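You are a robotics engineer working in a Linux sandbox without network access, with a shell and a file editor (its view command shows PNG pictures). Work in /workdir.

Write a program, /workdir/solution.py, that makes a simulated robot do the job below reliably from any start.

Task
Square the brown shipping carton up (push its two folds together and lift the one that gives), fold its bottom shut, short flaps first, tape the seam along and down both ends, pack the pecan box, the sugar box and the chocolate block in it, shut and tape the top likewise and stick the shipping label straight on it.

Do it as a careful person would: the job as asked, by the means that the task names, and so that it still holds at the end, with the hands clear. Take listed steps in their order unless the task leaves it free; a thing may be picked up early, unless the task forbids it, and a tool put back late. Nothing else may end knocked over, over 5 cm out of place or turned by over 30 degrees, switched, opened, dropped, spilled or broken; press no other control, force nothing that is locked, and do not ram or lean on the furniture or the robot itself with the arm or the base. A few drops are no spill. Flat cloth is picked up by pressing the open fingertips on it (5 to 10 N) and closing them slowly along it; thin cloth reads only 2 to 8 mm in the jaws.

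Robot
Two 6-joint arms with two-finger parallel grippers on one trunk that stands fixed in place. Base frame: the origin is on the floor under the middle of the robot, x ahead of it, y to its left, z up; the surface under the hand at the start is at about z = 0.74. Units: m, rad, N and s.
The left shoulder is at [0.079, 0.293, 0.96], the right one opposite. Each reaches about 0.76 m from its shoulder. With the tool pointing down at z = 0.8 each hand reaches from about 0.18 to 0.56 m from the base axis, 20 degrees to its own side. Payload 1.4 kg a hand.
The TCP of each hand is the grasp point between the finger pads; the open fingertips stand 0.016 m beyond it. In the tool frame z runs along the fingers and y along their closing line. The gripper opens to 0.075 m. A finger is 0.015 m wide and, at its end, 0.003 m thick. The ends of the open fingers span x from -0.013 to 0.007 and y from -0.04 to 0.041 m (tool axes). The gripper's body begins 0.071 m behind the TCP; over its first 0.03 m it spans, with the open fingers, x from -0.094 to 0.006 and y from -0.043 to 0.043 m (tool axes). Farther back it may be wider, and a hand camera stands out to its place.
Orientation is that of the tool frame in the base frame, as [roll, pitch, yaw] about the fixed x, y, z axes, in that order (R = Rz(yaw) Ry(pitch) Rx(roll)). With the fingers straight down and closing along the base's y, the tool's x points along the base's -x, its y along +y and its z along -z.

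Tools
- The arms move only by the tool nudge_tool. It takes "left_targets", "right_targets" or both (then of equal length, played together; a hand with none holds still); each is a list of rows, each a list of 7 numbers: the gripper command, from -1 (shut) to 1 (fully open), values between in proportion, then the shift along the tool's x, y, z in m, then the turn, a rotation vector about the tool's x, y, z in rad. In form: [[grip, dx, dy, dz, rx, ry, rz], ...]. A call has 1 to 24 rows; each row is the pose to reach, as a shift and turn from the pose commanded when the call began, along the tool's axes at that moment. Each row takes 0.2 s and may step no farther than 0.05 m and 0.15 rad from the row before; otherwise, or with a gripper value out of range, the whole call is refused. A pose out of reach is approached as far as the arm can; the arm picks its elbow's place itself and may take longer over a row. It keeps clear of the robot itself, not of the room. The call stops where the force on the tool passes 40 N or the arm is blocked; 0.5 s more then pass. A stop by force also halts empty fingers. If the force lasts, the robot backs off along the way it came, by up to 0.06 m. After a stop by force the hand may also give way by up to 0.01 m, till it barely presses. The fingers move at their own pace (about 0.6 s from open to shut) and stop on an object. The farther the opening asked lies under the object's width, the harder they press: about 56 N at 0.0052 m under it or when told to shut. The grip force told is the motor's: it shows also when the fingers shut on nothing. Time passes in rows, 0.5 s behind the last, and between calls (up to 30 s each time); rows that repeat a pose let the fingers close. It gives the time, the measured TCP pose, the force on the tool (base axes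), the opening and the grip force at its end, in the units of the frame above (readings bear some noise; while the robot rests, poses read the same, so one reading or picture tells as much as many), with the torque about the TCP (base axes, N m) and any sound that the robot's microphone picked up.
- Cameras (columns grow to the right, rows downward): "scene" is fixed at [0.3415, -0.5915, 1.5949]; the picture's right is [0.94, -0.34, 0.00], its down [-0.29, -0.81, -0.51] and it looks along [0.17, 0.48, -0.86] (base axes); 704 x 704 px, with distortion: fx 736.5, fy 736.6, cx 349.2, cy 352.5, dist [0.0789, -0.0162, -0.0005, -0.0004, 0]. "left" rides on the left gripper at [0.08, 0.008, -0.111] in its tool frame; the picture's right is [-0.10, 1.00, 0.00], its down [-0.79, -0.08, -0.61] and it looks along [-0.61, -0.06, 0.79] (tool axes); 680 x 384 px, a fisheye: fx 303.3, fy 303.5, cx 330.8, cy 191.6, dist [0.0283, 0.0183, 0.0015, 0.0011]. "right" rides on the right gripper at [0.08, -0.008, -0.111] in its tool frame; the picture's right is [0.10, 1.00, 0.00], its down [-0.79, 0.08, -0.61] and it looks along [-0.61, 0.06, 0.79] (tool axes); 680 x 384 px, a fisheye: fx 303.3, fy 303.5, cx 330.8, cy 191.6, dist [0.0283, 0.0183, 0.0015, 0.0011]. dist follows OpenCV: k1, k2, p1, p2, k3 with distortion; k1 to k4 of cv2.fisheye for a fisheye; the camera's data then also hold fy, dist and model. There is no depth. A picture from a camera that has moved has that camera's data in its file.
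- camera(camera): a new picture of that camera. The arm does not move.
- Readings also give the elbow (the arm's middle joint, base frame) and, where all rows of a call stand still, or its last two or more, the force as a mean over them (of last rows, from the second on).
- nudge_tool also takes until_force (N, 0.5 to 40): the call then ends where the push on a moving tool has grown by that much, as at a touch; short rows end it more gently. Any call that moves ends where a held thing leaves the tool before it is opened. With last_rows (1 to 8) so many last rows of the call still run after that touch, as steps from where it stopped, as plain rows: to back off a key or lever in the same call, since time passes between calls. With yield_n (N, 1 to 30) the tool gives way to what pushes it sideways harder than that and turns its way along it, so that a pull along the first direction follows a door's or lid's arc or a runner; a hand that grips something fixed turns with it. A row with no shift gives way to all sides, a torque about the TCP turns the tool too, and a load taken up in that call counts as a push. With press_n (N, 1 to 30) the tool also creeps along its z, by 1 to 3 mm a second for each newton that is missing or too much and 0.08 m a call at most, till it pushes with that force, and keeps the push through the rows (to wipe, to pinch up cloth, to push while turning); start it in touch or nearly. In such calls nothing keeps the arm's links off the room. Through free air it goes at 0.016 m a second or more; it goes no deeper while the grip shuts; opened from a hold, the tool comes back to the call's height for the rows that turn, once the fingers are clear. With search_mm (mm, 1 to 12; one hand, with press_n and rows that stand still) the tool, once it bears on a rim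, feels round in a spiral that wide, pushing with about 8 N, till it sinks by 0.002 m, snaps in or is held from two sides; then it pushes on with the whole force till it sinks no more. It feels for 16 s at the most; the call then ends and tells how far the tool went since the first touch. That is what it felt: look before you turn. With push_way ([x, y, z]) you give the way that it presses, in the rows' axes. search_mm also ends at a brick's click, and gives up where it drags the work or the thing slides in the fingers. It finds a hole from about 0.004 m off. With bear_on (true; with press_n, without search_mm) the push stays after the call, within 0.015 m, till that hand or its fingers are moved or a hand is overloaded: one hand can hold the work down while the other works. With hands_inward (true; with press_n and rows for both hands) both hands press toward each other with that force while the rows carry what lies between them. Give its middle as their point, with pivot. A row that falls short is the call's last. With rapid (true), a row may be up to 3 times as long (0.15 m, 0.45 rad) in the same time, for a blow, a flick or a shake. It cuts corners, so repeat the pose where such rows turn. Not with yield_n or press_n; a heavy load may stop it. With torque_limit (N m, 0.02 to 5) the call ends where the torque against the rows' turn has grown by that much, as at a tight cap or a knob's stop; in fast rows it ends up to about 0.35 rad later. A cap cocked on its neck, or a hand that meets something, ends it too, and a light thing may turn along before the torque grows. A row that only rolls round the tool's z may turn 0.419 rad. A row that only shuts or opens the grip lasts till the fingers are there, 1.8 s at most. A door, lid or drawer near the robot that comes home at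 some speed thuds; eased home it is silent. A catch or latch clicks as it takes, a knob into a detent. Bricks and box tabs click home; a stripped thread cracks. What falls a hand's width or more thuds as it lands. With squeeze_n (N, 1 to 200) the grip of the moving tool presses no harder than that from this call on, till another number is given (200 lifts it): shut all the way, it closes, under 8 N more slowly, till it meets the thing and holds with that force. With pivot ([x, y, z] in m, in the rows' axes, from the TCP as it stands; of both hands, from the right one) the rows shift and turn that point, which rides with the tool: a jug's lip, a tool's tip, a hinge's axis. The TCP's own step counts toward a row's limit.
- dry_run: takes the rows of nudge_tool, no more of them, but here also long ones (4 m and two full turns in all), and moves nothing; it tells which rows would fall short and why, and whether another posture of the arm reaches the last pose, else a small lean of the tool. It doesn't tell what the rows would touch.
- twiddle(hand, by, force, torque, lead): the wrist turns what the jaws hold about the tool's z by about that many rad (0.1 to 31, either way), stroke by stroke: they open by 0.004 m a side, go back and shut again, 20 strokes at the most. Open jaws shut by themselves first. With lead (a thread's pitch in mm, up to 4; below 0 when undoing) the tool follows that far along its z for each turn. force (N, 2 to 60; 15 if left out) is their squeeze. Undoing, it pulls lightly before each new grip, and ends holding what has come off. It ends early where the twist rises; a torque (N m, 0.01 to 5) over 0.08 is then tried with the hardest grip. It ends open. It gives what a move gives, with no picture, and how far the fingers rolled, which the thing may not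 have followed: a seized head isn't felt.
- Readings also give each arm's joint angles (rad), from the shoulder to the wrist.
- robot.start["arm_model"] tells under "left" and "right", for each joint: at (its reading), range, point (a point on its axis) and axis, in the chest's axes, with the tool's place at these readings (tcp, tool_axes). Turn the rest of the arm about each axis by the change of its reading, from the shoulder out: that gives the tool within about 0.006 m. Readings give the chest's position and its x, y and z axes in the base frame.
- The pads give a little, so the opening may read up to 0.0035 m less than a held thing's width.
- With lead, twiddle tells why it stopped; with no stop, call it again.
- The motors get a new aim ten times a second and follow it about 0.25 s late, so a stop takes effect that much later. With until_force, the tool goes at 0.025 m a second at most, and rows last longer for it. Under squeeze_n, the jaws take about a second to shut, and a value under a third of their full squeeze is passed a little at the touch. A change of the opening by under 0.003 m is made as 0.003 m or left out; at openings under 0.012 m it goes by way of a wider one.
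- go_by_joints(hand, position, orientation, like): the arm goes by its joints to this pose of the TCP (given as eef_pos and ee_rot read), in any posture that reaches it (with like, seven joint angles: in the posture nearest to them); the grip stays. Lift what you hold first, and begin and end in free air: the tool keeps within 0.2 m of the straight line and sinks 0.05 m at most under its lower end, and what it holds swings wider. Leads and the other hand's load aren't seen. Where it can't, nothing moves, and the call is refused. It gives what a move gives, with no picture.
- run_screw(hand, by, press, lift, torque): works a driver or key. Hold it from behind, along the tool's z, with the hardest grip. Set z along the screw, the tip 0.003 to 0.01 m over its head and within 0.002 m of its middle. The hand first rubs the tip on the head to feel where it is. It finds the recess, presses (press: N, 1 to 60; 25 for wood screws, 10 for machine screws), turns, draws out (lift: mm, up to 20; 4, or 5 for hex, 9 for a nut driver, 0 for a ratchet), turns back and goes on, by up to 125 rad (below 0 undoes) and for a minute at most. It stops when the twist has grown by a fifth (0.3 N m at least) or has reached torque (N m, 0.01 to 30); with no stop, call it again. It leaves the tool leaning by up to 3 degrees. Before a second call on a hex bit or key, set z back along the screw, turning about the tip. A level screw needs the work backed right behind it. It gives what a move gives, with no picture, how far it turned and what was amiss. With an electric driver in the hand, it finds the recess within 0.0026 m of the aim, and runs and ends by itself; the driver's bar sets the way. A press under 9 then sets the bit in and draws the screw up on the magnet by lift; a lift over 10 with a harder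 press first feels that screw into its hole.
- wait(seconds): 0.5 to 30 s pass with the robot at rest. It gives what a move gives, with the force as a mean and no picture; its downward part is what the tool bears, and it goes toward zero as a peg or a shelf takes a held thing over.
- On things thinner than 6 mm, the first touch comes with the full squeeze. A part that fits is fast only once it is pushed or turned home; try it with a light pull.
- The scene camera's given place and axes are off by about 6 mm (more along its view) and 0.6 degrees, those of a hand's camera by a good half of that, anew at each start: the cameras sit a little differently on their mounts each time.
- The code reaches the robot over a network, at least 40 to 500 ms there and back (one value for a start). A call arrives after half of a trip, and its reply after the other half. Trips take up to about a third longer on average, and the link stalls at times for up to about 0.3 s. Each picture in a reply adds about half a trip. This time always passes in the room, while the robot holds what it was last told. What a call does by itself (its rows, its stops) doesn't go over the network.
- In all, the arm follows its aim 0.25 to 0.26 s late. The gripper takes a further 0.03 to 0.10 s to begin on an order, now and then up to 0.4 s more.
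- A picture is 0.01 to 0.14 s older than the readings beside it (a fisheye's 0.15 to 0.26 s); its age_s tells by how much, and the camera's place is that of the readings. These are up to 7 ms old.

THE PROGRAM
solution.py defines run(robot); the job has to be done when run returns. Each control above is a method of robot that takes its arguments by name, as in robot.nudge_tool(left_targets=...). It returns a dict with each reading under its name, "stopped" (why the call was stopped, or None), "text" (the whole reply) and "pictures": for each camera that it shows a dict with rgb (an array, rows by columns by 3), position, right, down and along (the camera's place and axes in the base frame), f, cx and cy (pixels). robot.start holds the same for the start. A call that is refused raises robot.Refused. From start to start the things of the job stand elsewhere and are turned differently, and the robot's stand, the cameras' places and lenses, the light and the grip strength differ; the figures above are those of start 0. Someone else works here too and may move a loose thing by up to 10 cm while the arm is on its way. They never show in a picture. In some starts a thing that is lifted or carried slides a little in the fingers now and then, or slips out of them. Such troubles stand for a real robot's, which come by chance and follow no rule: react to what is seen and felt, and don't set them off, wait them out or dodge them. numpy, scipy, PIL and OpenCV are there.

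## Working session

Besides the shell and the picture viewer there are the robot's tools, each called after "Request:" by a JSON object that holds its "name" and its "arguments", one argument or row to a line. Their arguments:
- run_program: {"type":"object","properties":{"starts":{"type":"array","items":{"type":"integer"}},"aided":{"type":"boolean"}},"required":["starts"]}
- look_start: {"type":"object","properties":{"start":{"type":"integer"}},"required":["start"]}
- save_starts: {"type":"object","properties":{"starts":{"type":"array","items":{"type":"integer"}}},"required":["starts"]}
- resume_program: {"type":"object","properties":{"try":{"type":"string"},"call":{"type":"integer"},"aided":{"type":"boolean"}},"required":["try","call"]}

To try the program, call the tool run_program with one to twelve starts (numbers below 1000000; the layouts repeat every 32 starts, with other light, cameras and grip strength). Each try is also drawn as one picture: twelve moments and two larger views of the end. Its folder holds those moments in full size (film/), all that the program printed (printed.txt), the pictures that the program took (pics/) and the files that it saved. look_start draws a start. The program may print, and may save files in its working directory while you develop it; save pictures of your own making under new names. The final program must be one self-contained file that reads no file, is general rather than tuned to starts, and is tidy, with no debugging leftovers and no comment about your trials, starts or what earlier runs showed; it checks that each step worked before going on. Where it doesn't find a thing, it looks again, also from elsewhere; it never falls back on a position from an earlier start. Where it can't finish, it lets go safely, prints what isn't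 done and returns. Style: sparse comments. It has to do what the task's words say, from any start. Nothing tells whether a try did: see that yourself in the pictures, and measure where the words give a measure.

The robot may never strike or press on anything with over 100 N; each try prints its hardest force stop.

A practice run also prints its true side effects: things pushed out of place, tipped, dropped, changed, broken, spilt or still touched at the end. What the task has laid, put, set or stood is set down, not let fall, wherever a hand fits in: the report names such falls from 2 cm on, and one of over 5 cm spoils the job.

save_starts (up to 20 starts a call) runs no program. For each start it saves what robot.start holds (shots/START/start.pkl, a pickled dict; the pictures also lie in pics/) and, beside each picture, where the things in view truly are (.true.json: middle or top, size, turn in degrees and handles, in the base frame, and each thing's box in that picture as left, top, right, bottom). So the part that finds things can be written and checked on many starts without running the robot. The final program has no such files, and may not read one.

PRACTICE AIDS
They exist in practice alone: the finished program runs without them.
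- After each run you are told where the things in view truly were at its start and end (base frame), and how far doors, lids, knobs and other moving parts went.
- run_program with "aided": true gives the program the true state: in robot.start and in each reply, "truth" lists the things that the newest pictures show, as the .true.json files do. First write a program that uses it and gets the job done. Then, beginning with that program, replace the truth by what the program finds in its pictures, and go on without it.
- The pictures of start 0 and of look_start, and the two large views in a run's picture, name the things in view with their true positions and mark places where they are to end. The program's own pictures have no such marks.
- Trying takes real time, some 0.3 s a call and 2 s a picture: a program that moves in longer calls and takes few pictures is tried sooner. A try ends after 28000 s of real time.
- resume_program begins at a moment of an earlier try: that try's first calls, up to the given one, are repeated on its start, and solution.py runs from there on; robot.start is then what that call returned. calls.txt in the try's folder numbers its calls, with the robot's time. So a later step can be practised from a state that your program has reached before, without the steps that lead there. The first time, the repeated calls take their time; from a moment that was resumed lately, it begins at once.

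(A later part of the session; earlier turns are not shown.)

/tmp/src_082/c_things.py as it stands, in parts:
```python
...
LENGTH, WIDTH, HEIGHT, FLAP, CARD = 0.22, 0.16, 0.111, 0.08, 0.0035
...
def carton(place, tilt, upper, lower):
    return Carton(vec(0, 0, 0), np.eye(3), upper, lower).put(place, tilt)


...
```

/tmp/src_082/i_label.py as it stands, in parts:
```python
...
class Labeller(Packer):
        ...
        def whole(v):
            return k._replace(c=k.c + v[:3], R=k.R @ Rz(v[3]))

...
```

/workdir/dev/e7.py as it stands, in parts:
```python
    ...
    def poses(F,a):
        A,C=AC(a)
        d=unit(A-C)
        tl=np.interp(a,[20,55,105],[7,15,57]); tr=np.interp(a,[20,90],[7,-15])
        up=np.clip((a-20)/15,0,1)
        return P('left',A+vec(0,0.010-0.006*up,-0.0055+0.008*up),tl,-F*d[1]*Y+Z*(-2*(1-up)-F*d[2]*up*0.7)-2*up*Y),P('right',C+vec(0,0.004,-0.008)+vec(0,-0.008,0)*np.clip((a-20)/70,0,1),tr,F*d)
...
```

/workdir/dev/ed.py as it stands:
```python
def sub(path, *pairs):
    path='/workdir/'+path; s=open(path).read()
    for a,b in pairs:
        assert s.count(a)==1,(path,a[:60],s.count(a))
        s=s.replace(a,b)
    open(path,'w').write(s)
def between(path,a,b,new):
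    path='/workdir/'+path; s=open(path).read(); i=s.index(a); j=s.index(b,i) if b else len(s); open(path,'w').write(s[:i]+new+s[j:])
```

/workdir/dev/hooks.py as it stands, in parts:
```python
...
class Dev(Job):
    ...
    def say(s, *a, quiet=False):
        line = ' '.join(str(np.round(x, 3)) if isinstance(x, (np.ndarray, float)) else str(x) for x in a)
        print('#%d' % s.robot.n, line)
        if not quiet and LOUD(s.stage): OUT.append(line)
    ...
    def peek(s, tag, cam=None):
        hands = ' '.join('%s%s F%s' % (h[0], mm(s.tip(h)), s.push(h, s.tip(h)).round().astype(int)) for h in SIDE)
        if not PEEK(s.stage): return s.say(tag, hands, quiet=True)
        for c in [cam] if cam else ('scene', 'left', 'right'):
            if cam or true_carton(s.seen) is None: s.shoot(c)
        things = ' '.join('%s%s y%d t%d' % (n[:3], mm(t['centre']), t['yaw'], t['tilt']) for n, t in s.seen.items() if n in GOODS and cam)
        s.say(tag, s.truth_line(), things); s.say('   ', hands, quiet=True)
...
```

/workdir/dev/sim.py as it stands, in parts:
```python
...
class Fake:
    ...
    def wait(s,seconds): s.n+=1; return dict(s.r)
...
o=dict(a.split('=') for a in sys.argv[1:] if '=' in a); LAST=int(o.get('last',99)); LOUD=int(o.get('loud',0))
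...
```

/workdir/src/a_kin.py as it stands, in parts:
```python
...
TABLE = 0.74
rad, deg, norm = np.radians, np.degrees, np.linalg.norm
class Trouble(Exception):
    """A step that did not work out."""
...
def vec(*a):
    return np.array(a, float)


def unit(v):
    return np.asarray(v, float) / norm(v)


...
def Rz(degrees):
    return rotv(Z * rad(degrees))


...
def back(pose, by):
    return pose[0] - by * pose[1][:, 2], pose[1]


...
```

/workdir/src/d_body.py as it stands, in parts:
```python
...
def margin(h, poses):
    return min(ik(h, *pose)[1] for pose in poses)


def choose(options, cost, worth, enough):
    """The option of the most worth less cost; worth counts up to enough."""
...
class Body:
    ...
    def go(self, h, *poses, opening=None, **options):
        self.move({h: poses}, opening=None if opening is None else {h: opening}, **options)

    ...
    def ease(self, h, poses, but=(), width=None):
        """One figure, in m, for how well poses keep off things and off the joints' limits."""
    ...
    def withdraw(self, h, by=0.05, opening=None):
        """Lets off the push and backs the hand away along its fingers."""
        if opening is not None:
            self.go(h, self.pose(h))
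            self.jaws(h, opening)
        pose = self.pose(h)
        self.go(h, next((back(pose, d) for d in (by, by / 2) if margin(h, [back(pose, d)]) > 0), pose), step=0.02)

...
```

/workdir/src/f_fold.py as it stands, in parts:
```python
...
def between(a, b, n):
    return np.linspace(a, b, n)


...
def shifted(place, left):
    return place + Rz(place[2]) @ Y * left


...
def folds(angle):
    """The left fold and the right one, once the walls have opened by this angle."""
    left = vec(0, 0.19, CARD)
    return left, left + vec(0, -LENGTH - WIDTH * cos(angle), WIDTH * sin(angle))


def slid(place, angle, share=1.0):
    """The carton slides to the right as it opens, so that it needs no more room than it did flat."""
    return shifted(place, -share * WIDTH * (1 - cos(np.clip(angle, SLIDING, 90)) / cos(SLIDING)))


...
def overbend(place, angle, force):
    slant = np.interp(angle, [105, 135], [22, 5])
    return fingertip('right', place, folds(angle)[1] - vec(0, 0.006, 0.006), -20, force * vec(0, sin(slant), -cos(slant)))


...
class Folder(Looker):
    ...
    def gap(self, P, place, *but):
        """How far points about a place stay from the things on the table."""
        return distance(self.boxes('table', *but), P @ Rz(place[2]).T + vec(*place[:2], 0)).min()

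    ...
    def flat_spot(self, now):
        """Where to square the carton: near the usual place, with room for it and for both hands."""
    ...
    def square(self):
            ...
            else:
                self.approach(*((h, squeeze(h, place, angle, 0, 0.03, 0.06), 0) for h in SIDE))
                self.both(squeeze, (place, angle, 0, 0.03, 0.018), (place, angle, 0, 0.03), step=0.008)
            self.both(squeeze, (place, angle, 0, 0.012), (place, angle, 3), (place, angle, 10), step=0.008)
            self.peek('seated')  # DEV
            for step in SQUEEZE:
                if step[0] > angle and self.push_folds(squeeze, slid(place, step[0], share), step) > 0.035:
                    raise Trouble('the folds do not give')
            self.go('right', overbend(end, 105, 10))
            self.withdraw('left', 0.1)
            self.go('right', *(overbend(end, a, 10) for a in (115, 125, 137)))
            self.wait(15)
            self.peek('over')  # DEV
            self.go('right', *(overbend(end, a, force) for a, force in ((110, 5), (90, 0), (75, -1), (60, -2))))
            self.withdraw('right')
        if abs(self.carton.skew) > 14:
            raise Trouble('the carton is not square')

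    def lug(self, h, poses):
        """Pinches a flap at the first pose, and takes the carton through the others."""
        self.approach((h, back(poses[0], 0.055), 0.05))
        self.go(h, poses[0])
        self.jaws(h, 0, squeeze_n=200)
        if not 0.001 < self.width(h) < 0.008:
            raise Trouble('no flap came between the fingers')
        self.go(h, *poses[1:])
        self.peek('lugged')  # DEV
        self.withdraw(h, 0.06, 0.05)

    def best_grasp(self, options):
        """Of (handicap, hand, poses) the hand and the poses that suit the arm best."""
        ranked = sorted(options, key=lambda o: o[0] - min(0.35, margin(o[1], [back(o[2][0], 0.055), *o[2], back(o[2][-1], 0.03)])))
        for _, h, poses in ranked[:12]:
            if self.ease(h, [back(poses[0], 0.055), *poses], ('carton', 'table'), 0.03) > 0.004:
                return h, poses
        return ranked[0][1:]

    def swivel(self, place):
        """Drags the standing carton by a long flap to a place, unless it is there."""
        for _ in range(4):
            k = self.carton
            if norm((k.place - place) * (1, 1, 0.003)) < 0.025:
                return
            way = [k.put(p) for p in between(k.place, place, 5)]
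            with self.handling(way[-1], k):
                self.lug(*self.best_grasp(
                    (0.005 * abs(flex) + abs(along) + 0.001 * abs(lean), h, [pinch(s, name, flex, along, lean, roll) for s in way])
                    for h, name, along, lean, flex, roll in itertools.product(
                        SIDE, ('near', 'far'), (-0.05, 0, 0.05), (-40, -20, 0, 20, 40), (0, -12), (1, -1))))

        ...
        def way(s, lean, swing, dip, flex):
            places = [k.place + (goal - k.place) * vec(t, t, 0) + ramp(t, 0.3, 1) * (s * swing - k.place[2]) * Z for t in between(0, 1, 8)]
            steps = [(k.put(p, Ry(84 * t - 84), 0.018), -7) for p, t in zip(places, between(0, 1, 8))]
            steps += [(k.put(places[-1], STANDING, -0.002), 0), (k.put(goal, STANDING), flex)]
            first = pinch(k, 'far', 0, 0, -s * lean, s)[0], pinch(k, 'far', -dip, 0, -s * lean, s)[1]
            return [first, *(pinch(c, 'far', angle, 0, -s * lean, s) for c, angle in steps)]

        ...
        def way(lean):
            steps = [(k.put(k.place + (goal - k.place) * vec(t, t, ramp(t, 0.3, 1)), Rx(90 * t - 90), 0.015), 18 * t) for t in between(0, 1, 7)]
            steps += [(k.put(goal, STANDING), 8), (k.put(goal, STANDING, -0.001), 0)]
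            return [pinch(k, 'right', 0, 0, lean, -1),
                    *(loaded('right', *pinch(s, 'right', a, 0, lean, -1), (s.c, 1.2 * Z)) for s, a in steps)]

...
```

Request:
{"name": "run_program", "arguments": {
  "starts": [0,9,10,11],
  "aided": true
}}

```text
start 0: the program ran to its end; ended at 219 s after 142 calls; force stops 0; side effects: none; picture: runs/092_start0/film.png
truly, at the start (base frame, m): brown shipping carton middle [0.506, -0.044, 0.742], turned -66.0 degrees; pecan box middle [0.476, 0.215, 0.762], turned -82.0 degrees; brown shipping carton inside top [0.461, -0.064, 0.823], turned -66.0 degrees; sugar box middle [0.34, -0.37, 0.762], turned -104.0 degrees; chocolate block middle [0.361, 0.226, 0.753], turned -29.0 degrees; shipping label middle [0.593, 0.241, 0.815], turned -57.0 degrees; brown shipping carton left bottom flap middle [0.41, -0.054, 0.748], turned to 0.0 degrees (shut 90.0, open 0.0); brown shipping carton front bottom flap middle [0.418, -0.083, 0.742], turned to 0.0 degrees (shut 90.0, open 0.0); brown shipping carton back bottom flap middle [0.483, -0.229, 0.751], turned to 0.0 degrees (shut 90.0, open 0.0); brown shipping carton left wall middle [0.494, -0.016, 0.748], turned to 2.0 degrees (shut 90.0, open 0.0); brown shipping carton right bottom flap middle [0.499, -0.255, 0.745], turned to -0.0 degrees (shut 90.0, open 0.0); label feeder middle [0.615, 0.255, 0.777], turned -57.0 degrees; brown shipping carton back wall middle [0.571, -0.19, 0.751], turned to 178.0 degrees (shut 90.0, open 0.0); brown shipping carton left top flap middle [0.579, 0.021, 0.748], turned to 0.0 degrees (shut 90.0, open 0.0); brown shipping carton right wall middle [0.584, -0.217, 0.745], turned to 2.0 degrees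 (shut 90.0, open 0.0); brown shipping carton front top flap middle [0.594, -0.004, 0.742], turned to 0.0 degrees (shut 90.0, open 0.0)
truly, at the end (base frame, m): brown shipping carton middle [0.322, -0.043, 0.876], turned -78.0 degrees; pecan box middle [0.48, 0.216, 0.762], turned -77.0 degrees; brown shipping carton inside top [0.402, -0.027, 0.926], turned -78.0 degrees; sugar box middle [0.34, -0.37, 0.762], turned -104.0 degrees; chocolate block middle [0.361, 0.226, 0.753], turned -29.0 degrees; shipping label middle [0.593, 0.241, 0.815], turned -57.0 degrees; brown shipping carton left bottom flap middle [0.38, 0.081, 0.969], turned to 0.0 degrees (shut 90.0, open 0.0); brown shipping carton front bottom flap middle [0.322, -0.043, 0.973], turned to 0.1 degrees (shut 90.0, open 0.0); brown shipping carton right bottom flap middle [0.425, -0.139, 0.969], turned to -0.0 degrees (shut 90.0, open 0.0); brown shipping carton left wall middle [0.38, 0.081, 0.876], turned to 88.2 degrees (shut 90.0, open 0.0); brown shipping carton right wall middle [0.425, -0.139, 0.876], turned to 88.2 degrees (shut 90.0, open 0.0); brown shipping carton back bottom flap middle [0.485, -0.015, 0.973], turned to -3.6 degrees (shut 90.0, open 0.0); brown shipping carton left top flap middle [0.38, 0.081, 0.784], turned to 0.0 degrees (shut 90.0, open 0.0); brown shipping carton front top flap middle [0.322, -0.043, 0.78], turned to 0.9 degrees (shut 90.0, open 0.0); brown shipping carton back wall middle [0.483, -0.015, 0.876], turned to 91.8 degrees (shut 90.0, open 0.0); brown shipping carton right top flap middle [0.425, -0.139, 0.784], turned to -0.0 degrees (shut 90.0, open 0.0)
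truly, parts that move: brown shipping carton left bottom flap turns from 90 (shut) to 0 (open) degrees: 0 at the start, 0 to 0 on the way, 0 at the end; brown shipping carton front bottom flap turns from 90 (shut) to 0 (open) degrees: 0 at the start, 0 to 0.1 on the way, 0.1 at the end; brown shipping carton back bottom flap turns from 90 (shut) to 0 (open) degrees: 0 at the start, -19.8 to 0.1 on the way, -3.6 at the end; brown shipping carton left wall turns from 90 (shut) to 0 (open) degrees: 2 at the start, 2 to 135 on the way, 88.2 at the end; brown shipping carton right bottom flap turns from 90 (shut) to 0 (open) degrees: -0 at the start, -0 to -0 on the way, -0 at the end; brown shipping carton back wall turns from 90 (shut) to 0 (open) degrees: 178 at the start, 45 to 178 on the way, 91.8 at the end; brown shipping carton left top flap turns from 90 (shut) to 0 (open) degrees: 0 at the start, 0 to 0 on the way, 0 at the end; brown shipping carton right wall turns from 90 (shut) to 0 (open) degrees: 2 at the start, 2 to 135 on the way, 88.2 at the end
                                                                                                                                                                                                                                                                                                                                                                                                                                                                                                                                                                                                                                                                                                                                                                                                                                                                                                                                                                                                                                                                                                                                                                                                                                                                                                                                                                           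                                                                                                                                                                                                                                                                                                                                                                                                                                                                                                                                                                                                                                                                                                                                                                                                                                                                                                                                                                                                                                                                                                                                                                            
[0]
[1]
[2]
[3]
calls 142 time 219 real 427

start 9: the program ran to its end; ended at 97 s after 54 calls; force stops 0; side effects: kit carton back is still touched; kit carton left is still touched; picture: runs/092_start9/film.png
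truly, at the start (base frame, m): brown shipping carton middle [0.425, 0.0, 0.742], turned -90.0 degrees; pecan box middle [0.367, 0.239, 0.762], turned -77.0 degrees; brown shipping carton inside top [0.375, 0.0, 0.823], turned -90.0 degrees; sugar box middle [0.315, -0.35, 0.762], turned -92.0 degrees; chocolate block middle [0.267, 0.226, 0.753], turned 104.0 degrees; shipping label middle [0.518, 0.21, 0.815], turned -90.0 degrees; brown shipping carton front bottom flap middle [0.329, 0.0, 0.742], turned to 0.0 degrees (shut 90.0, open 0.0); brown shipping carton left bottom flap middle [0.333, 0.03, 0.748], turned to 0.0 degrees (shut 90.0, open 0.0); brown shipping carton back bottom flap middle [0.329, -0.16, 0.751], turned to 0.0 degrees (shut 90.0, open 0.0); brown shipping carton left wall middle [0.425, 0.03, 0.748], turned to 2.0 degrees (shut 90.0, open 0.0); brown shipping carton back wall middle [0.425, -0.16, 0.751], turned to 178.0 degrees (shut 90.0, open 0.0); brown shipping carton left top flap middle [0.517, 0.03, 0.748], turned to 0.0 degrees (shut 90.0, open 0.0); brown shipping carton front top flap middle [0.521, 0.0, 0.742], turned to 0.0 degrees (shut 90.0, open 0.0); brown shipping carton back top flap middle [0.521, -0.16, 0.751], turned to 0.0 degrees (shut 90.0, open 0.0); label feeder middle [0.544, 0.21, 0.777], turned -90.0 degrees
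truly, at the end (base frame, m): brown shipping carton middle [0.34, 0.001, 0.742], turned -83.0 degrees; pecan box middle [0.367, 0.239, 0.762], turned -77.0 degrees; brown shipping carton inside top [0.291, -0.006, 0.823], turned -83.0 degrees; sugar box middle [0.315, -0.35, 0.762], turned -92.0 degrees; chocolate block middle [0.267, 0.226, 0.753], turned 104.0 degrees; shipping label middle [0.518, 0.21, 0.815], turned -90.0 degrees; brown shipping carton left wall middle [0.336, 0.031, 0.748], turned to 2.0 degrees (shut 90.0, open 0.0); brown shipping carton back wall middle [0.361, -0.158, 0.751], turned to 178.0 degrees (shut 90.0, open 0.0); brown shipping carton left top flap middle [0.428, 0.042, 0.748], turned to 0.0 degrees (shut 90.0, open 0.0); brown shipping carton left bottom flap middle [0.244, 0.019, 0.748], turned to 0.0 degrees (shut 90.0, open 0.0); brown shipping carton back bottom flap middle [0.265, -0.17, 0.751], turned to 0.0 degrees (shut 90.0, open 0.0); brown shipping carton front top flap middle [0.436, 0.013, 0.742], turned to 0.1 degrees (shut 90.0, open 0.0); brown shipping carton front bottom flap middle [0.244, -0.012, 0.742], turned to 0.1 degrees (shut 90.0, open 0.0); brown shipping carton back top flap middle [0.456, -0.146, 0.751], turned to 0.0 degrees (shut 90.0, open 0.0); red tape gun middle [0.489, -0.416, 0.769], turned 10.0 degrees; label feeder middle [0.544, 0.21, 0.777], turned -90.0 degrees
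truly, parts that move: brown shipping carton front bottom flap turns from 90 (shut) to 0 (open) degrees: 0 at the start, 0 to 0.1 on the way, 0.1 at the end; brown shipping carton left bottom flap turns from 90 (shut) to 0 (open) degrees: 0 at the start, 0 to 0 on the way, 0 at the end; brown shipping carton back bottom flap turns from 90 (shut) to 0 (open) degrees: 0 at the start, 0 to 0 on the way, 0 at the end; brown shipping carton left wall turns from 90 (shut) to 0 (open) degrees: 2 at the start, 2 to 2 on the way, 2 at the end; brown shipping carton back wall turns from 90 (shut) to 0 (open) degrees: 178 at the start, 178 to 178 on the way, 178 at the end; brown shipping carton left top flap turns from 90 (shut) to 0 (open) degrees: 0 at the start, 0 to 0 on the way, 0 at the end; brown shipping carton front top flap turns from 90 (shut) to 0 (open) degrees: 0 at the start, 0 to 0.1 on the way, 0.1 at the end; brown shipping carton back top flap turns from 90 (shut) to 0 (open) degrees: 0 at the start, 0 to 0 on the way, 0 at the end
                                                                                                                                                                                                                                                                                                                                                                                                                                                                                                                                                                                                                                                                                                                                                                                                                                                                                                                                                                                                                                                                                                                                                                                                                                                                                                                                                                                              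                                                                                                                                                                                                                                                                                                                                                                                                                                                                                                                                                                                                                                                                                                                                                                                                                                                                                                                                                                                                                                                    
[0]
[1]
FAIL square the carton up: row 15 (row 15: the arm would meet the robot's body; short by 0.01 m and 0.017 rad)
calls 54 time 97 real 187

start 10: the program ran to its end; ended at 189 s after 129 calls; force stops 0; side effects: none; picture: runs/092_start10/film.png
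truly, at the start (base frame, m): brown shipping carton middle [0.402, 0.057, 0.742], turned -82.0 degrees; pecan box middle [0.449, 0.386, 0.762], turned -100.0 degrees; brown shipping carton inside top [0.353, 0.049, 0.823], turned -82.0 degrees; sugar box middle [0.401, -0.325, 0.762], turned -86.0 degrees; chocolate block middle [0.408, 0.248, 0.753], turned 94.0 degrees; shipping label middle [0.607, 0.24, 0.815], turned -110.0 degrees; brown shipping carton back bottom flap middle [0.33, -0.116, 0.751], turned to 0.0 degrees (shut 90.0, open 0.0); brown shipping carton front bottom flap middle [0.306, 0.043, 0.742], turned to 0.0 degrees (shut 90.0, open 0.0); brown shipping carton left bottom flap middle [0.306, 0.073, 0.748], turned to 0.0 degrees (shut 90.0, open 0.0); brown shipping carton right bottom flap middle [0.338, -0.145, 0.745], turned to -0.0 degrees (shut 90.0, open 0.0); brown shipping carton back wall middle [0.425, -0.102, 0.751], turned to 178.0 degrees (shut 90.0, open 0.0); brown shipping carton left wall middle [0.397, 0.086, 0.748], turned to 2.0 degrees (shut 90.0, open 0.0); brown shipping carton right wall middle [0.429, -0.132, 0.745], turned to 2.0 degrees (shut 90.0, open 0.0); brown shipping carton left top flap middle [0.489, 0.1, 0.748], turned to 0.0 degrees (shut 90.0, open 0.0); brown shipping carton back top flap middle [0.52, -0.088, 0.751], turned to 0.0 degrees (shut 90.0, open 0.0); brown shipping carton front top flap middle [0.497, 0.071, 0.742], turned to 0.0 degrees (shut 90.0, open 0.0)
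truly, at the end (base frame, m): brown shipping carton middle [0.335, -0.052, 0.876], turned -83.0 degrees; pecan box middle [0.449, 0.386, 0.762], turned -100.0 degrees; brown shipping carton inside top [0.416, -0.042, 0.926], turned -83.0 degrees; sugar box middle [0.401, -0.325, 0.762], turned -86.0 degrees; chocolate block middle [0.408, 0.248, 0.753], turned 94.0 degrees; shipping label middle [0.607, 0.24, 0.815], turned -110.0 degrees; brown shipping carton left bottom flap middle [0.403, 0.066, 0.969], turned to 0.0 degrees (shut 90.0, open 0.0); brown shipping carton front bottom flap middle [0.335, -0.052, 0.973], turned to 0.2 degrees (shut 90.0, open 0.0); brown shipping carton right bottom flap middle [0.43, -0.156, 0.969], turned to -0.0 degrees (shut 90.0, open 0.0); brown shipping carton left wall middle [0.403, 0.066, 0.876], turned to 87.3 degrees (shut 90.0, open 0.0); brown shipping carton right wall middle [0.43, -0.156, 0.876], turned to 87.3 degrees (shut 90.0, open 0.0); brown shipping carton back bottom flap middle [0.501, -0.039, 0.973], turned to -3.6 degrees (shut 90.0, open 0.0); brown shipping carton left top flap middle [0.403, 0.066, 0.784], turned to 0.0 degrees (shut 90.0, open 0.0); brown shipping carton back wall middle [0.498, -0.039, 0.876], turned to 92.7 degrees (shut 90.0, open 0.0); brown shipping carton front top flap middle [0.336, -0.051, 0.78], turned to 1.4 degrees (shut 90.0, open 0.0); brown shipping carton right top flap middle [0.43, -0.156, 0.784], turned to -0.0 degrees (shut 90.0, open 0.0)
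truly, parts that move: brown shipping carton back bottom flap turns from 90 (shut) to 0 (open) degrees: 0 at the start, -19.1 to 0 on the way, -3.6 at the end; brown shipping carton front bottom flap turns from 90 (shut) to 0 (open) degrees: 0 at the start, 0 to 0.2 on the way, 0.2 at the end; brown shipping carton left bottom flap turns from 90 (shut) to 0 (open) degrees: 0 at the start, 0 to 0 on the way, 0 at the end; brown shipping carton right bottom flap turns from 90 (shut) to 0 (open) degrees: -0 at the start, -0 to -0 on the way, -0 at the end; brown shipping carton back wall turns from 90 (shut) to 0 (open) degrees: 178 at the start, 45 to 178 on the way, 92.7 at the end; brown shipping carton left wall turns from 90 (shut) to 0 (open) degrees: 2 at the start, 2 to 135 on the way, 87.3 at the end; brown shipping carton right wall turns from 90 (shut) to 0 (open) degrees: 2 at the start, 2 to 135 on the way, 87.3 at the end; brown shipping carton left top flap turns from 90 (shut) to 0 (open) degrees: 0 at the start, 0 to 0 on the way, 0 at the end
                                                                                                                                                                                                                                                                                                                                                                                                                                                                                                                                                                                                                                                                                                                                                                                                                                                                                                                                                                                                                                                                                                                                                                                                                                                                                                                                                                             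                                                                                                                                                                                                                                                                                                                                                                                                                                                                                                                                                                                                                                                                                                                                                                                                                                                                                                                                                                                                                                                                                                                                                                          
[0]
[1]
[2]
[3]
calls 129 time 189 real 375

start 11: the program ran to its end; ended at 187 s after 129 calls; force stops 0; side effects: none; picture: runs/092_start11/film.png
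truly, at the start (base frame, m): brown shipping carton middle [0.482, 0.103, 0.742], turned -66.0 degrees; pecan box middle [0.505, 0.355, 0.762], turned -88.0 degrees; brown shipping carton inside top [0.437, 0.083, 0.823], turned -66.0 degrees; sugar box middle [0.373, -0.268, 0.762], turned -101.0 degrees; chocolate block middle [0.41, 0.292, 0.753], turned -95.0 degrees; shipping label middle [0.617, 0.354, 0.815], turned -61.0 degrees; brown shipping carton front bottom flap middle [0.395, 0.063, 0.742], turned to 0.0 degrees (shut 90.0, open 0.0); brown shipping carton left bottom flap middle [0.386, 0.092, 0.748], turned to 0.0 degrees (shut 90.0, open 0.0); brown shipping carton back bottom flap middle [0.461, -0.082, 0.751], turned to 0.0 degrees (shut 90.0, open 0.0); brown shipping carton right bottom flap middle [0.477, -0.108, 0.745], turned to -0.0 degrees (shut 90.0, open 0.0); brown shipping carton left wall middle [0.47, 0.13, 0.748], turned to 2.0 degrees (shut 90.0, open 0.0); brown shipping carton back wall middle [0.548, -0.042, 0.751], turned to 178.0 degrees (shut 90.0, open 0.0); brown shipping carton right wall middle [0.561, -0.07, 0.745], turned to 2.0 degrees (shut 90.0, open 0.0); brown shipping carton left top flap middle [0.554, 0.169, 0.748], turned to 0.0 degrees (shut 90.0, open 0.0); brown shipping carton front top flap middle [0.57, 0.143, 0.742], turned to 0.0 degrees (shut 90.0, open 0.0); brown shipping carton back top flap middle [0.636, -0.003, 0.751], turned to 0.0 degrees (shut 90.0, open 0.0)
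truly, at the end (base frame, m): brown shipping carton middle [0.341, -0.042, 0.876], turned -82.0 degrees; pecan box middle [0.505, 0.355, 0.762], turned -88.0 degrees; brown shipping carton inside top [0.422, -0.03, 0.926], turned -82.0 degrees; sugar box middle [0.373, -0.268, 0.762], turned -101.0 degrees; chocolate block middle [0.41, 0.292, 0.753], turned -95.0 degrees; shipping label middle [0.617, 0.354, 0.815], turned -61.0 degrees; brown shipping carton left bottom flap middle [0.407, 0.067, 0.969], turned to 0.0 degrees (shut 90.0, open 0.0); brown shipping carton front bottom flap middle [0.341, -0.042, 0.973], turned to 0.3 degrees (shut 90.0, open 0.0); brown shipping carton right bottom flap middle [0.438, -0.154, 0.969], turned to 0.0 degrees (shut 90.0, open 0.0); brown shipping carton left wall middle [0.407, 0.067, 0.876], turned to 80.4 degrees (shut 90.0, open 0.0); brown shipping carton right wall middle [0.438, -0.154, 0.876], turned to 80.4 degrees (shut 90.0, open 0.0); brown shipping carton back bottom flap middle [0.507, -0.045, 0.973], turned to -3.1 degrees (shut 90.0, open 0.0); brown shipping carton left top flap middle [0.407, 0.067, 0.784], turned to 0.0 degrees (shut 90.0, open 0.0); brown shipping carton back wall middle [0.505, -0.045, 0.876], turned to 99.6 degrees (shut 90.0, open 0.0); brown shipping carton front top flap middle [0.342, -0.042, 0.78], turned to 1.0 degrees (shut 90.0, open 0.0); brown shipping carton right top flap middle [0.438, -0.154, 0.784], turned to -0.0 degrees (shut 90.0, open 0.0)
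truly, parts that move: brown shipping carton front bottom flap turns from 90 (shut) to 0 (open) degrees: 0 at the start, 0 to 0.3 on the way, 0.3 at the end; brown shipping carton left bottom flap turns from 90 (shut) to 0 (open) degrees: 0 at the start, 0 to 0 on the way, 0 at the end; brown shipping carton back bottom flap turns from 90 (shut) to 0 (open) degrees: 0 at the start, -18.3 to 0 on the way, -3.1 at the end; brown shipping carton right bottom flap turns from 90 (shut) to 0 (open) degrees: -0 at the start, -0 to -0 on the way, 0 at the end; brown shipping carton left wall turns from 90 (shut) to 0 (open) degrees: 2 at the start, 2 to 130.9 on the way, 80.4 at the end; brown shipping carton back wall turns from 90 (shut) to 0 (open) degrees: 178 at the start, 49.1 to 178 on the way, 99.6 at the end; brown shipping carton right wall turns from 90 (shut) to 0 (open) degrees: 2 at the start, 2 to 130.9 on the way, 80.4 at the end; brown shipping carton left top flap turns from 90 (shut) to 0 (open) degrees: 0 at the start, 0 to 0 on the way, 0 at the end
                                                                                                                                                                                                                                                                                                                                                                                                                                                                                                                                                                                                                                                                                                                                                                                                                                                                                                                                                                                                                                                                                                                                                                                                                                                                                                                                                                        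                                                                                                                                                                                                                                                                                                                                                                                                                                                                                                                                                                                                                                                                                                                                                                                                                                                                                                                                                                                                                                                                                                                                                                               
[0]
[1]
[2]
[3]
calls 129 time 186 real 374
```

```bash
cd /workdir && cat dev/sim.py dev/all.sh; grep -A1 -E "push \(|seated|over" runs/092_start11/printed.txt | cut -c1-150 | sed -n 5,40p;  grep -A1 -E "over" runs/092_start{0,10}/printed.txt | cut -c1-150
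```

```text
"""Kinematic stand-in: sim.py starts... ; prints troubles, least clearances and joint margins per stage"""
import sys,inspect,traceback,os
exec(open('/workdir/dev/lib.py').read())
L=pickle.load(open('/workdir/dev/layouts.pkl','rb'))
class Fake:
    class Refused(Exception): pass
    def __init__(s,st):
        s.r={k:v for k,v in st.items() if k!='pictures'}; s.start=dict(s.r); s.n=0; s.rows=0
    def nudge_tool(s,**kw):
        s.n+=1; s.r['stopped']=None; s.r['heard']='rip snap'
        for h in SIDE:
            rows=kw.get(h+'_targets')
            if not rows: continue
            A=np.vstack([np.zeros(7),rows]); assert 1<=len(rows)<=24
            assert norm(np.diff(A[:,1:4],axis=0),axis=1).max()<=0.05
            assert max(norm(logr(rotv(a).T@rotv(b))) for a,b in zip(A[:,4:],A[1:,4:]))<=0.15
            p,R=vec(*s.r[h+'_eef_pos']),rpy(s.r[h+'_ee_rot'])
            s.r[h+'_eef_pos']=p+R@A[-1,1:4]; s.r[h+'_ee_rot']=Rotation.from_matrix(R@rotv(A[-1,4:])).as_euler('xyz'); s.r[h+'_width']=(A[-1,0]+1)*0.0375
        s.rows+=len(A)-1
        return dict(s.r)
    def wait(s,seconds): s.n+=1; return dict(s.r)
def caller(skip=('move','go','both','jaws','settle','step','caller','withdraw','to','rows')):
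    f=sys._getframe()
    while f.f_code.co_name in skip: f=f.f_back
    return '%s:%d'%(f.f_code.co_name,f.f_lineno) if f.f_code.co_name!='travel' else 'travel<%s:%d'%(f.f_back.f_code.co_name,f.f_back.f_lineno)
class Sim(Job):
    pics=0
    def say(s,*a,**k):
        if LOUD: print('   ',*[np.round(x,3) if isinstance(x,(np.ndarray,float)) else x for x in a])
    def peek(s,*a): pass
    log_match=log_carton=log_stroke=checkpoint=peek_gun=peek
    def skip(s,i): s.stage=i; return i>LAST
    def failed(s,name,t): s.notes.append('FAIL[%d] %s @%s'%(s.stage,t,' '.join('%s:%d'%(f.name,f.lineno) for f in traceback.extract_tb(t.__traceback__)[1:5]))); raise StopIteration
    def shoot(s,name): s.pics+=1
    def calibrate(s):
        for n,p in s.true.items(): s.note(n,p)
    def match(s,name,views,guess): s.note(name,guess); return guess
    def seek(s,name,views): return s.places[name]
    def match_carton(s,views,k,**kw): return k.put(k.place),1
    def gun_in_hand(s,grip): return grip
    def sight_roller(s,k,grip): return k
    def taped(s): return True
    def see_label(s,*a): return np.zeros(3)
    def push_folds(s,pose,place,*steps,**o): s.both(pose,*((place,*st) for st in steps),**o); return 0
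    def tip(s,h,*a):
        return s.carton.at(SIDE[h]*0.03,0,0) if sys._getframe(1).f_code.co_name in('fold','<genexpr>') else super().tip(h,*a)
    def drag_flat(s):
        goal=s.flat_spot(s.places['flat carton']); old=s.find
        seen=[]
        def find(name,*a):
            if seen: s.note(name,goal)
            seen.append(1); return old(name,*a)
        s.find=find; r=super().drag_flat(); s.find=old; return r
    def jaws(s,h,opening,**o):
        super().jaws(h,opening,**o); f=sys._getframe(1)
        if opening==0 and 'squeeze_n' in o: s.reply[h+'_width']=s.robot.r[h+'_width']=f.f_locals.get('width',0.003*(s.stage<11))
    def move(s,ways,step=0.015,turn=0.1,**kw):
        rows=s.rows(ways,step,turn); who=caller()
        if not who.startswith('travel'):
          n=len(next(iter(rows.values())))
          for i in range(0,n,2) if n>1 else [0]:
            B={}
            for h in SIDE:
                q,m=ik(h,*(rows[h][i] if h in rows else s.aim(h))); B[h]=arm_balls(h,q,s.shape(h))
                if h not in rows: continue
                if m<0.0: s.worst(who,h[0]+' limit',m*100)
                for name,boxes in {**s.world,'trunk':TRUNK}.items():
                    b=B[h][:len(s.shape(h))] if name=='trunk' else B[h]
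                    if name in('carton','flat carton','table') or (name==sys._getframe(2).f_locals.get('name')): continue
                    if name=='tape gun' and who.split(':')[0] in('close_in','let_gun_go','shift_gun'): continue
                    d=(distance(boxes,b[:,:3])-b[:,3]).min()
                    if d<0: s.worst(who,h[0]+' '+name,d*1e3)
            d=apart(*B.values())
            if d<0.0: s.worst(who,'arms',d*1e3)
        return super().move(ways,step,turn,**kw)
    def worst(s,who,what,d): key='[%d]%s %s'%(s.stage,who.split(':')[0] if not LOUD else who,what); s.bad[key]=min(s.bad.get(key,0),d)
    def expect(s,k):
        super().expect(k); P=lattice(k.plates(),0.02)
        for name,boxes in s.world.items():
            if name not in('carton','table') and (d:=distance(boxes,P).min())<0: s.worst(caller(('expect','caller','see_carton')),'carton in '+name,d*1e3)
if os.path.exists('/workdir/dev/sim_extra.py'): exec(open('/workdir/dev/sim_extra.py').read())
o=dict(a.split('=') for a in sys.argv[1:] if '=' in a); LAST=int(o.get('last',99)); LOUD=int(o.get('loud',0))
for n in [int(a) for a in sys.argv[1:] if '=' not in a] or range(32):
    job=Sim(Fake(pickle.load(open(f'/workdir/shots/{n}/start.pkl','rb')))); job.true=L[n]; job.notes=[]; job.bad={}; t=time.time()
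    try: job.work()
    except StopIteration: pass
    except Exception: job.notes.append(traceback.format_exc()[-700:])
    print(n,'calls %d rows %d pics %d %.0fs'%(job.robot.n,job.robot.rows,job.pics,time.time()-t),'; '.join('%s %d'%x for x in job.bad.items() if x[1]<=-1),*job.notes,flush=True)
export OMP_NUM_THREADS=1 OPENBLAS_NUM_THREADS=1; (python3 dev/sim.py $(seq 0 15) "$@" > /tmp/s1.txt &  python3 dev/sim.py $(seq 16 31) "$@" > /tmp/s2.txt; wait); cat /tmp/s1.txt /tmp/s2.txt | grep '^[0-9]' | sed 's/calls.*s  *\[/[/; /calls.*s *$/d' | cut -c1-420
#74 push (33, 18) spare -2 lag [57, 57] c(486 22 792) y-4 th37  
#74     l(473 208 738) F[  0 -12  -9] r(473 -142 834) F[ 1 15 -5]
#78 seated c(485 8 760) y-3 th11  
#78     l(473 211 738) F[ 1 -6 -9] r(465 -164 766) F[ 1  9 -2]
#80 push (17, 15) spare -5 lag [46, 76] c(486 9 765) y-3 th15  
#80     l(473 209 738) F[  0 -10  -9] r(466 -160 777) F[ 1 13 -1]
#82 push (22, 18) spare -7 lag [58, 89] c(486 12 774) y-3 th21  
#82     l(473 207 738) F[  0 -13  -9] r(466 -154 794) F[ 2 16 -4]
#84 push (30, 18) spare -6 lag [58, 89] c(486 17 785) y-3 th30  
#84     l(473 208 739) F[  0 -13  -9] r(466 -145 816) F[ 2 17 -6]
#86 push (38, 16) spare -3 lag [49, 81] c(487 23 793) y-3 th37  
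#86     l(473 209 738) F[  0 -11  -9] r(467 -135 832) F[ 1 15 -5]
#88 push (45, 14) spare -5 lag [40, 65] c(488 33 804) y-3 th48  
#88     l(473 210 738) F[ 1 -9 -9] r(468 -116 855) F[ 1 12 -7]
#90 push (48, 13) spare -13 lag [70, 56] c(490 36 810) y-2 th54  
#90     l(476 205 746) F[  0 -12   2] r(472 -108 864) F[ 2 11 -8]
#92 push (55, 13) spare -99 lag [25, 19] c(489 18 834) y-4 th103 tilt5  
#92     l(475 137 763) F[-1 -2  5] r(468 -76 870) F[ 0  4 -4]
#94 push (65, 11.5) spare -99 lag [18, 9] c(489 -3 837) y-6 th109 tilt5  
#94     l(478 108 769) F[ 0 -2  2] r(463 -90 870) F[ 0  2 -1]
#96 push (75, 10) spare -87 lag [16, 9] c(489 -28 840) y-6 th112 tilt5  
#96     l(481 79 772) F[-1 -2  1] r(463 -112 871) F[0 1 1]
#98 push (85, 9) spare -80 lag [14, 8] c(487 -52 840) y-7 th118 tilt5  
#98     l(481 45 773) F[ 0 -3  1] r(461 -131 873) F[0 1 1]
#100 push (95, 8.5) spare -63 lag [16, 14] c(488 -60 840) y-6 th120 tilt2  
#100     l(481 30 770) F[ 0 -3  1] r(462 -135 877) F[ 0  2 -1]
#105 over c(484 -19 811) y-6 th130 tilt2  
#105     l(457 121 818) F[ 0 -4 -1] r(458 -86 842) F[ 1  4 -8]
runs/092_start0/printed.txt:#118 over c(394 -93 808) y22 th135 tilt2  
runs/092_start0/printed.txt-#118     l(340 14 819) F[ 1 -2  2] r(419 -171 842) F[-1  5 -7]
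--
runs/092_start10/printed.txt:#105 over c(409 -65 806) y15 th135 tilt2  
runs/092_start10/printed.txt-#105     l(345 65 817) F[-1 -1  3] r(417 -126 839) F[-1  5 -7]
```

```bash
cd /workdir && python3 dev/sim.py 4 9 27 last=3 loud=1 | cut -c1-600; grep -n "" src/f_fold.py | sed -n 128,215p
```

```text
    flat [ 0.425 -0.03  -0.   ] -> [ 0.36 -0.04 10.  ]
    flat [ 0.36 -0.04 10.  ] -> [ 0.36 -0.04 10.  ]
4 calls 70 rows 457 pics 33 10s [1]part_walls:190 r tape gun -5; [1]part_walls:190 l chocolate block -2; [1]push_folds:44 l chocolate block -2; [1]push_folds:44 r tape gun -3; [1]part_walls:194 l chocolate block -1; [1]square:219 l chocolate block -2; [2]lug:237 l trunk -13; [2]lug:238 l trunk -12; [2]lug:241 l trunk -1
    flat [ 0.425 -0.08  -0.   ] -> [ 0.34 -0.08 10.  ]
    flat [ 0.34 -0.08 10.  ] -> [ 0.34 -0.08 10.  ]
9 calls 71 rows 476 pics 33 9s [1]drag_flat:173 l trunk -18; [1]part_walls:190 l pecan box -1; [1]push_folds:44 l pecan box -2; [1]part_walls:194 l pecan box -2; [1]square:219 l pecan box -2; [1]square:225 l trunk -17; [2]lug:237 l trunk -20; [2]lug:238 l trunk -18; [2]lug:241 l trunk -6
    flat [ 0.425  0.02  -0.   ] -> [ 0.36  0.02 10.  ]
    flat [ 0.36  0.02 10.  ] -> [ 0.36  0.02 10.  ]
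27 calls 71 rows 453 pics 33 5s [1]drag_flat:173 l trunk -2; [2]lug:237 l trunk -12; [2]lug:238 l trunk -13
128:
129:    def both(self, pose, *steps, **options):
130:        """Moves both hands through pose(hand, *step)."""
131:        self.move({h: [pose(h, *step) for step in steps] for h in SIDE}, **options)
132:
133:    def gap(self, P, place, *but):
134:        """How far points about a place stay from the things on the table."""
135:        return distance(self.boxes('table', *but), P @ Rz(place[2]).T + vec(*place[:2], 0)).min()
136:
137:    def carton_spot(self, place):
138:        """The place nearest to this one with room for the carton to turn."""
139:        return choose(near(place, 0.06, 0.01), lambda p: norm((p - place) * (1.5, 1, 0)) / 8,
140:                      lambda p: self.gap(RING, p, 'carton', 'flat carton'), 0.015)
141:
142:    def flat_spot(self, now):
143:        """Where to square the carton: near the usual place, with room for it and for both hands."""
144:        P = lattice(KINDS['flat carton'].solid, 0.02)
145:
146:        def worth(place):
147:            gaps = [self.gap(P, p, 'flat carton') for p in between(place, now, 5)]
148:            if gaps[0] < 0 and place is not now:
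149:                return -1
150:            stop = shifted(place, 0.014)
151:            hands = min(self.ease(h, [pressing(h, now, place, 8), *(prise(h, stop, 2, 0, 0, 0.03, up) for up in (0.001, 0.05)), prise(h, stop, 10, 26),
152:                                      *(squeeze(h, slid(stop, step[0]), *step) for step in ((12, 0, 0.01), (60, 12), (95, 9)))],
153:                                  ('table', 'flat carton'), 0) for h in SIDE)
154:            return min(hands, 0.007 + gaps[0], 0.012 + min(gaps))
155:
156:        return choose([now, *near(FLAT_PLACE, 0.1, 0.02, (0, -10, 10, -20, 20))],
157:                      lambda p: 0.04 * norm((p - FLAT_PLACE) * (1.5, 1, 0.004)) - 0.001 * (p is now), worth, 0.012)
158:
159:    def drag_flat(self):
160:        """Slides the flat carton under two fingertips to where it can be squared."""
161:        place = self.find('flat carton', SIDE)
162:        for _ in range(4):
163:            goal = self.flat_spot(place)
164:            self.say('flat', place, '->', goal)  # DEV
165:            if norm((goal - place) * (1, 1, 0.002)) < 0.012:
166:                break
167:            for h in SIDE:
168:                self.travel(h, pressing(h, place, place, 0, up=0.05), 0)
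169:            if self.still_there('flat carton', 'scene', *SIDE):
170:                way = {h: pressing(h, place, goal, 0)[0] - pressing(h, place, place, 0)[0] for h in SIDE}
171:                self.both(pressing, (place, place, 0), (place, place, 8))
172:                self.move({h: [pressing(h, place, p, 8, 3 * unit(way[h])) for p in between(place, goal, 5)] for h in SIDE}, step=0.012)
173:                self.move({h: [self.pose(h), back(self.pose(h), 0.05)] for h in SIDE})
174:            place = self.find('flat carton', SIDE)
175:        return place
176:
177:    def push_folds(self, pose, place, *steps, **options):
178:        """Takes both hands through (angle, force) steps; gives how much farther apart they are than the folds would be."""
179:        self.both(pose, *((place, *step) for step in steps), **options)
180:        spare = norm(self.tip('left') - self.tip('right')) - norm(np.subtract(*folds(steps[-1][0])))
181:        self.peek('push %s spare %d lag %s' % (steps[-1], spare * 1e3, [round(norm(self.sent[h][0] - self.read(h)[0]) * 1e3) for h in SIDE]))  # DEV
182:        if spare < -0.04 and steps[-1][0] < 50:
183:            raise Trouble('a fingertip has slid off its fold')
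184:        return spare
185:
186:    def part_walls(self, place):
187:        """Pushes the flat carton's folds together and lifts the right one."""
188:        self.approach(*((h, prise(h, place, 2, 0, 0, 0.03, 0.05), opening) for h, opening in (('left', 0), ('right', PRISING))))
189:        self.both(prise, (place, 2, 0, 0, 0.03, 0.018))
190:        self.both(prise, (place, 2, 0, 5, 0.03), step=0.005)
191:        self.push_folds(prise, place, (2, 0, 3, 0.03), (2, 2, 3), (2, 8, 3), step=0.003)
192:        shut = self.push_folds(prise, place, (7, 14), (8, 22))
193:        spare = self.push_folds(prise, place, (9, 27), (12, 27), (22, 22), (33, 18))
194:        self.both(prise, (place, 20, 12), (place, 12, 5), (place, 12, 0, 0, 0.02))
195:        if spare > shut + 0.008:
196:            raise Trouble('the folds do not give')
197:        self.jaws('right', 0)
198:
199:    def square(self):
200:        angle = 90 + self.carton.skew if self.carton else 0
201:        flat, angle = angle < 6, max(angle, 12)
202:        if flat:
203:            if self.carton:
204:                self.note('flat carton', self.carton.place)
205:                del self.world['carton']
206:            self.carton = None
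207:            place = self.drag_flat()
208:            del self.world['flat carton']
209:            self.expect(carton(place, LYING, OPEN, OPEN)._replace(skew=-88.0).put(place))
210:        place, share = shifted(self.carton.place, 0.014 + WIDTH / 2 * (cos(90 + self.carton.skew) - 1)), np.interp(angle, [15, 35], [1, 0])
211:        end = slid(place, 90, share)
212:        outcomes = [self.carton._replace(skew=float(a - 90)).put(shifted(slid(place, a + 30, share), WIDTH / 2 * (1 - cos(a)))) for a in (90, 65, 40, 10)]
213:        with self.handling(*outcomes, skew=12):
214:            if flat:
215:                self.part_walls(place)
```

```bash
cd /workdir && cat > /tmp/e1.py <<'EOF'
import sys; sys.path.insert(0,'/workdir/dev')
from ed import *
p='src/f_fold.py'
sub(p,
("""            gaps = [self.gap(P, p, 'flat carton') for p in between(place, now, 5)]
            if gaps[0] < 0 and place is not now:
                return -1
""","""            if place is not now and (place[0] < 0.37 or self.gap(P, place, 'flat carton') < -0.005):
                return -1
            gaps = [self.gap(P, p, 'flat carton') for p in between(place, now, 5)]
"""),
("return min(hands, 0.007 + gaps[0], 0.012 + min(gaps))","return min(hands, 0.007 + gaps[0], 0.012 + min(gaps), place[0] - 0.388)"),
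("""        for _ in range(4):
            goal = self.flat_spot(place)
            self.say('flat', place, '->', goal)  # DEV
            if norm((goal - place) * (1, 1, 0.002)) < 0.012:
""","""        goal = self.flat_spot(place)
        for _ in range(4):
            self.say('flat', place, '->', goal, choose.most)  # DEV
            if norm((goal - place) * (1, 1, 0.002)) < 0.015:
"""),
("8, 3 * unit(way[h]))","8, 3.5 * unit(way[h]))"),
("        end = slid(place, 90, share)\n",""),
)
between(p,"            self.go('right', overbend(end, 105, 10))","    def lug(self",'''            self.bend_over(place)
        if abs(self.carton.skew) > 7:
            raise Trouble('the carton is not square')

''')
sub(p,("    def square(self):",'''    def bend_over(self, place):
        """Holds the walls well past upright, so that they spring back to square."""
        tip = (self.tip('right') - vec(*place[:2], TABLE)) @ Rz(place[2])
        angle = 180 - deg(np.arcsin(np.clip((tip[2] + 0.008) / WIDTH, 0.8, 0.96)))
        place = shifted(place, tip[1] + 0.006 - folds(angle)[1][1])
        self.go('right', overbend(place, angle, 8))
        self.withdraw('left', 0.1)
        self.go('right', *(overbend(place, a, 10) for a in between(angle, 139, 4)[1:]))
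        self.wait(15)
        self.peek('over %d' % angle)  # DEV
        self.go('right', *(overbend(place, a, force) for a, force in ((110, 5), (90, 0), (75, -1), (60, -2))))
        self.withdraw('right')

    def square(self):'''))
between(p,"        ranked = sorted(options, key","    def swivel(",'''        def whole(poses):
            return [back(poses[0], 0.055), *poses, back(poses[-1], 0.035)]

        return choose(options, lambda o: 0.01 * (o[0] - min(0.35, margin(o[1], whole(o[2])))),
                      lambda o: self.ease(o[1], whole(o[2]), ('carton', 'table'), 0.03), 0.005)[1:]

''')
EOF
python3 /tmp/e1.py && time bash dev/all.sh
```

```text
2 [1]part_walls r tape gun -2; [1]push_folds r tape gun -2
4 [1]square carton in sugar box -3; [1]part_walls r tape gun -2; [1]push_folds r tape gun -2; [1]handling carton in sugar box -1
6 [1]square carton in sugar box -2; [1]part_walls r tape gun -8; [1]push_folds r tape gun -8
9 [1]part_walls l chocolate block -4; [1]push_folds l pecan box -2; [1]push_folds l chocolate block -5; [1]part_walls l pecan box -2; [1]square l pecan box -2; [1]square l chocolate block -5; [1]bend_over l trunk -2
14 [1]square carton in label -2; [1]part_walls r tape gun -3; [1]push_folds r tape gun -6
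15 [1]square carton in sugar box -3
19 [1]part_walls l chocolate block -9; [1]push_folds l chocolate block -9; [1]square l chocolate block -9
22 [1]part_walls l chocolate block -5; [1]push_folds l chocolate block -5; [1]square l chocolate block -6; [1]bend_over l trunk -2
23 [1]square carton in chocolate block -1; [1]part_walls r sugar box -7; [1]push_folds r sugar box -6
25 [1]part_walls l pecan box -4; [1]push_folds l pecan box -5; [1]square l pecan box -3
26 [1]part_walls r tape gun -4; [1]push_folds r tape gun -4; [10]run_strip arms -5; [10]cut_strip arms -7
27 [1]part_walls r tape gun -6; [1]push_folds r tape gun -4
28 [1]part_walls r tape gun -2; [1]push_folds r tape gun -1
29 [1]part_walls r tape gun -1; [1]push_folds r tape gun -1
30 [1]part_walls r tape gun -5; [1]push_folds r tape gun -3
real	3m23.746s
user	6m33.050s
sys	0m0.141s
```

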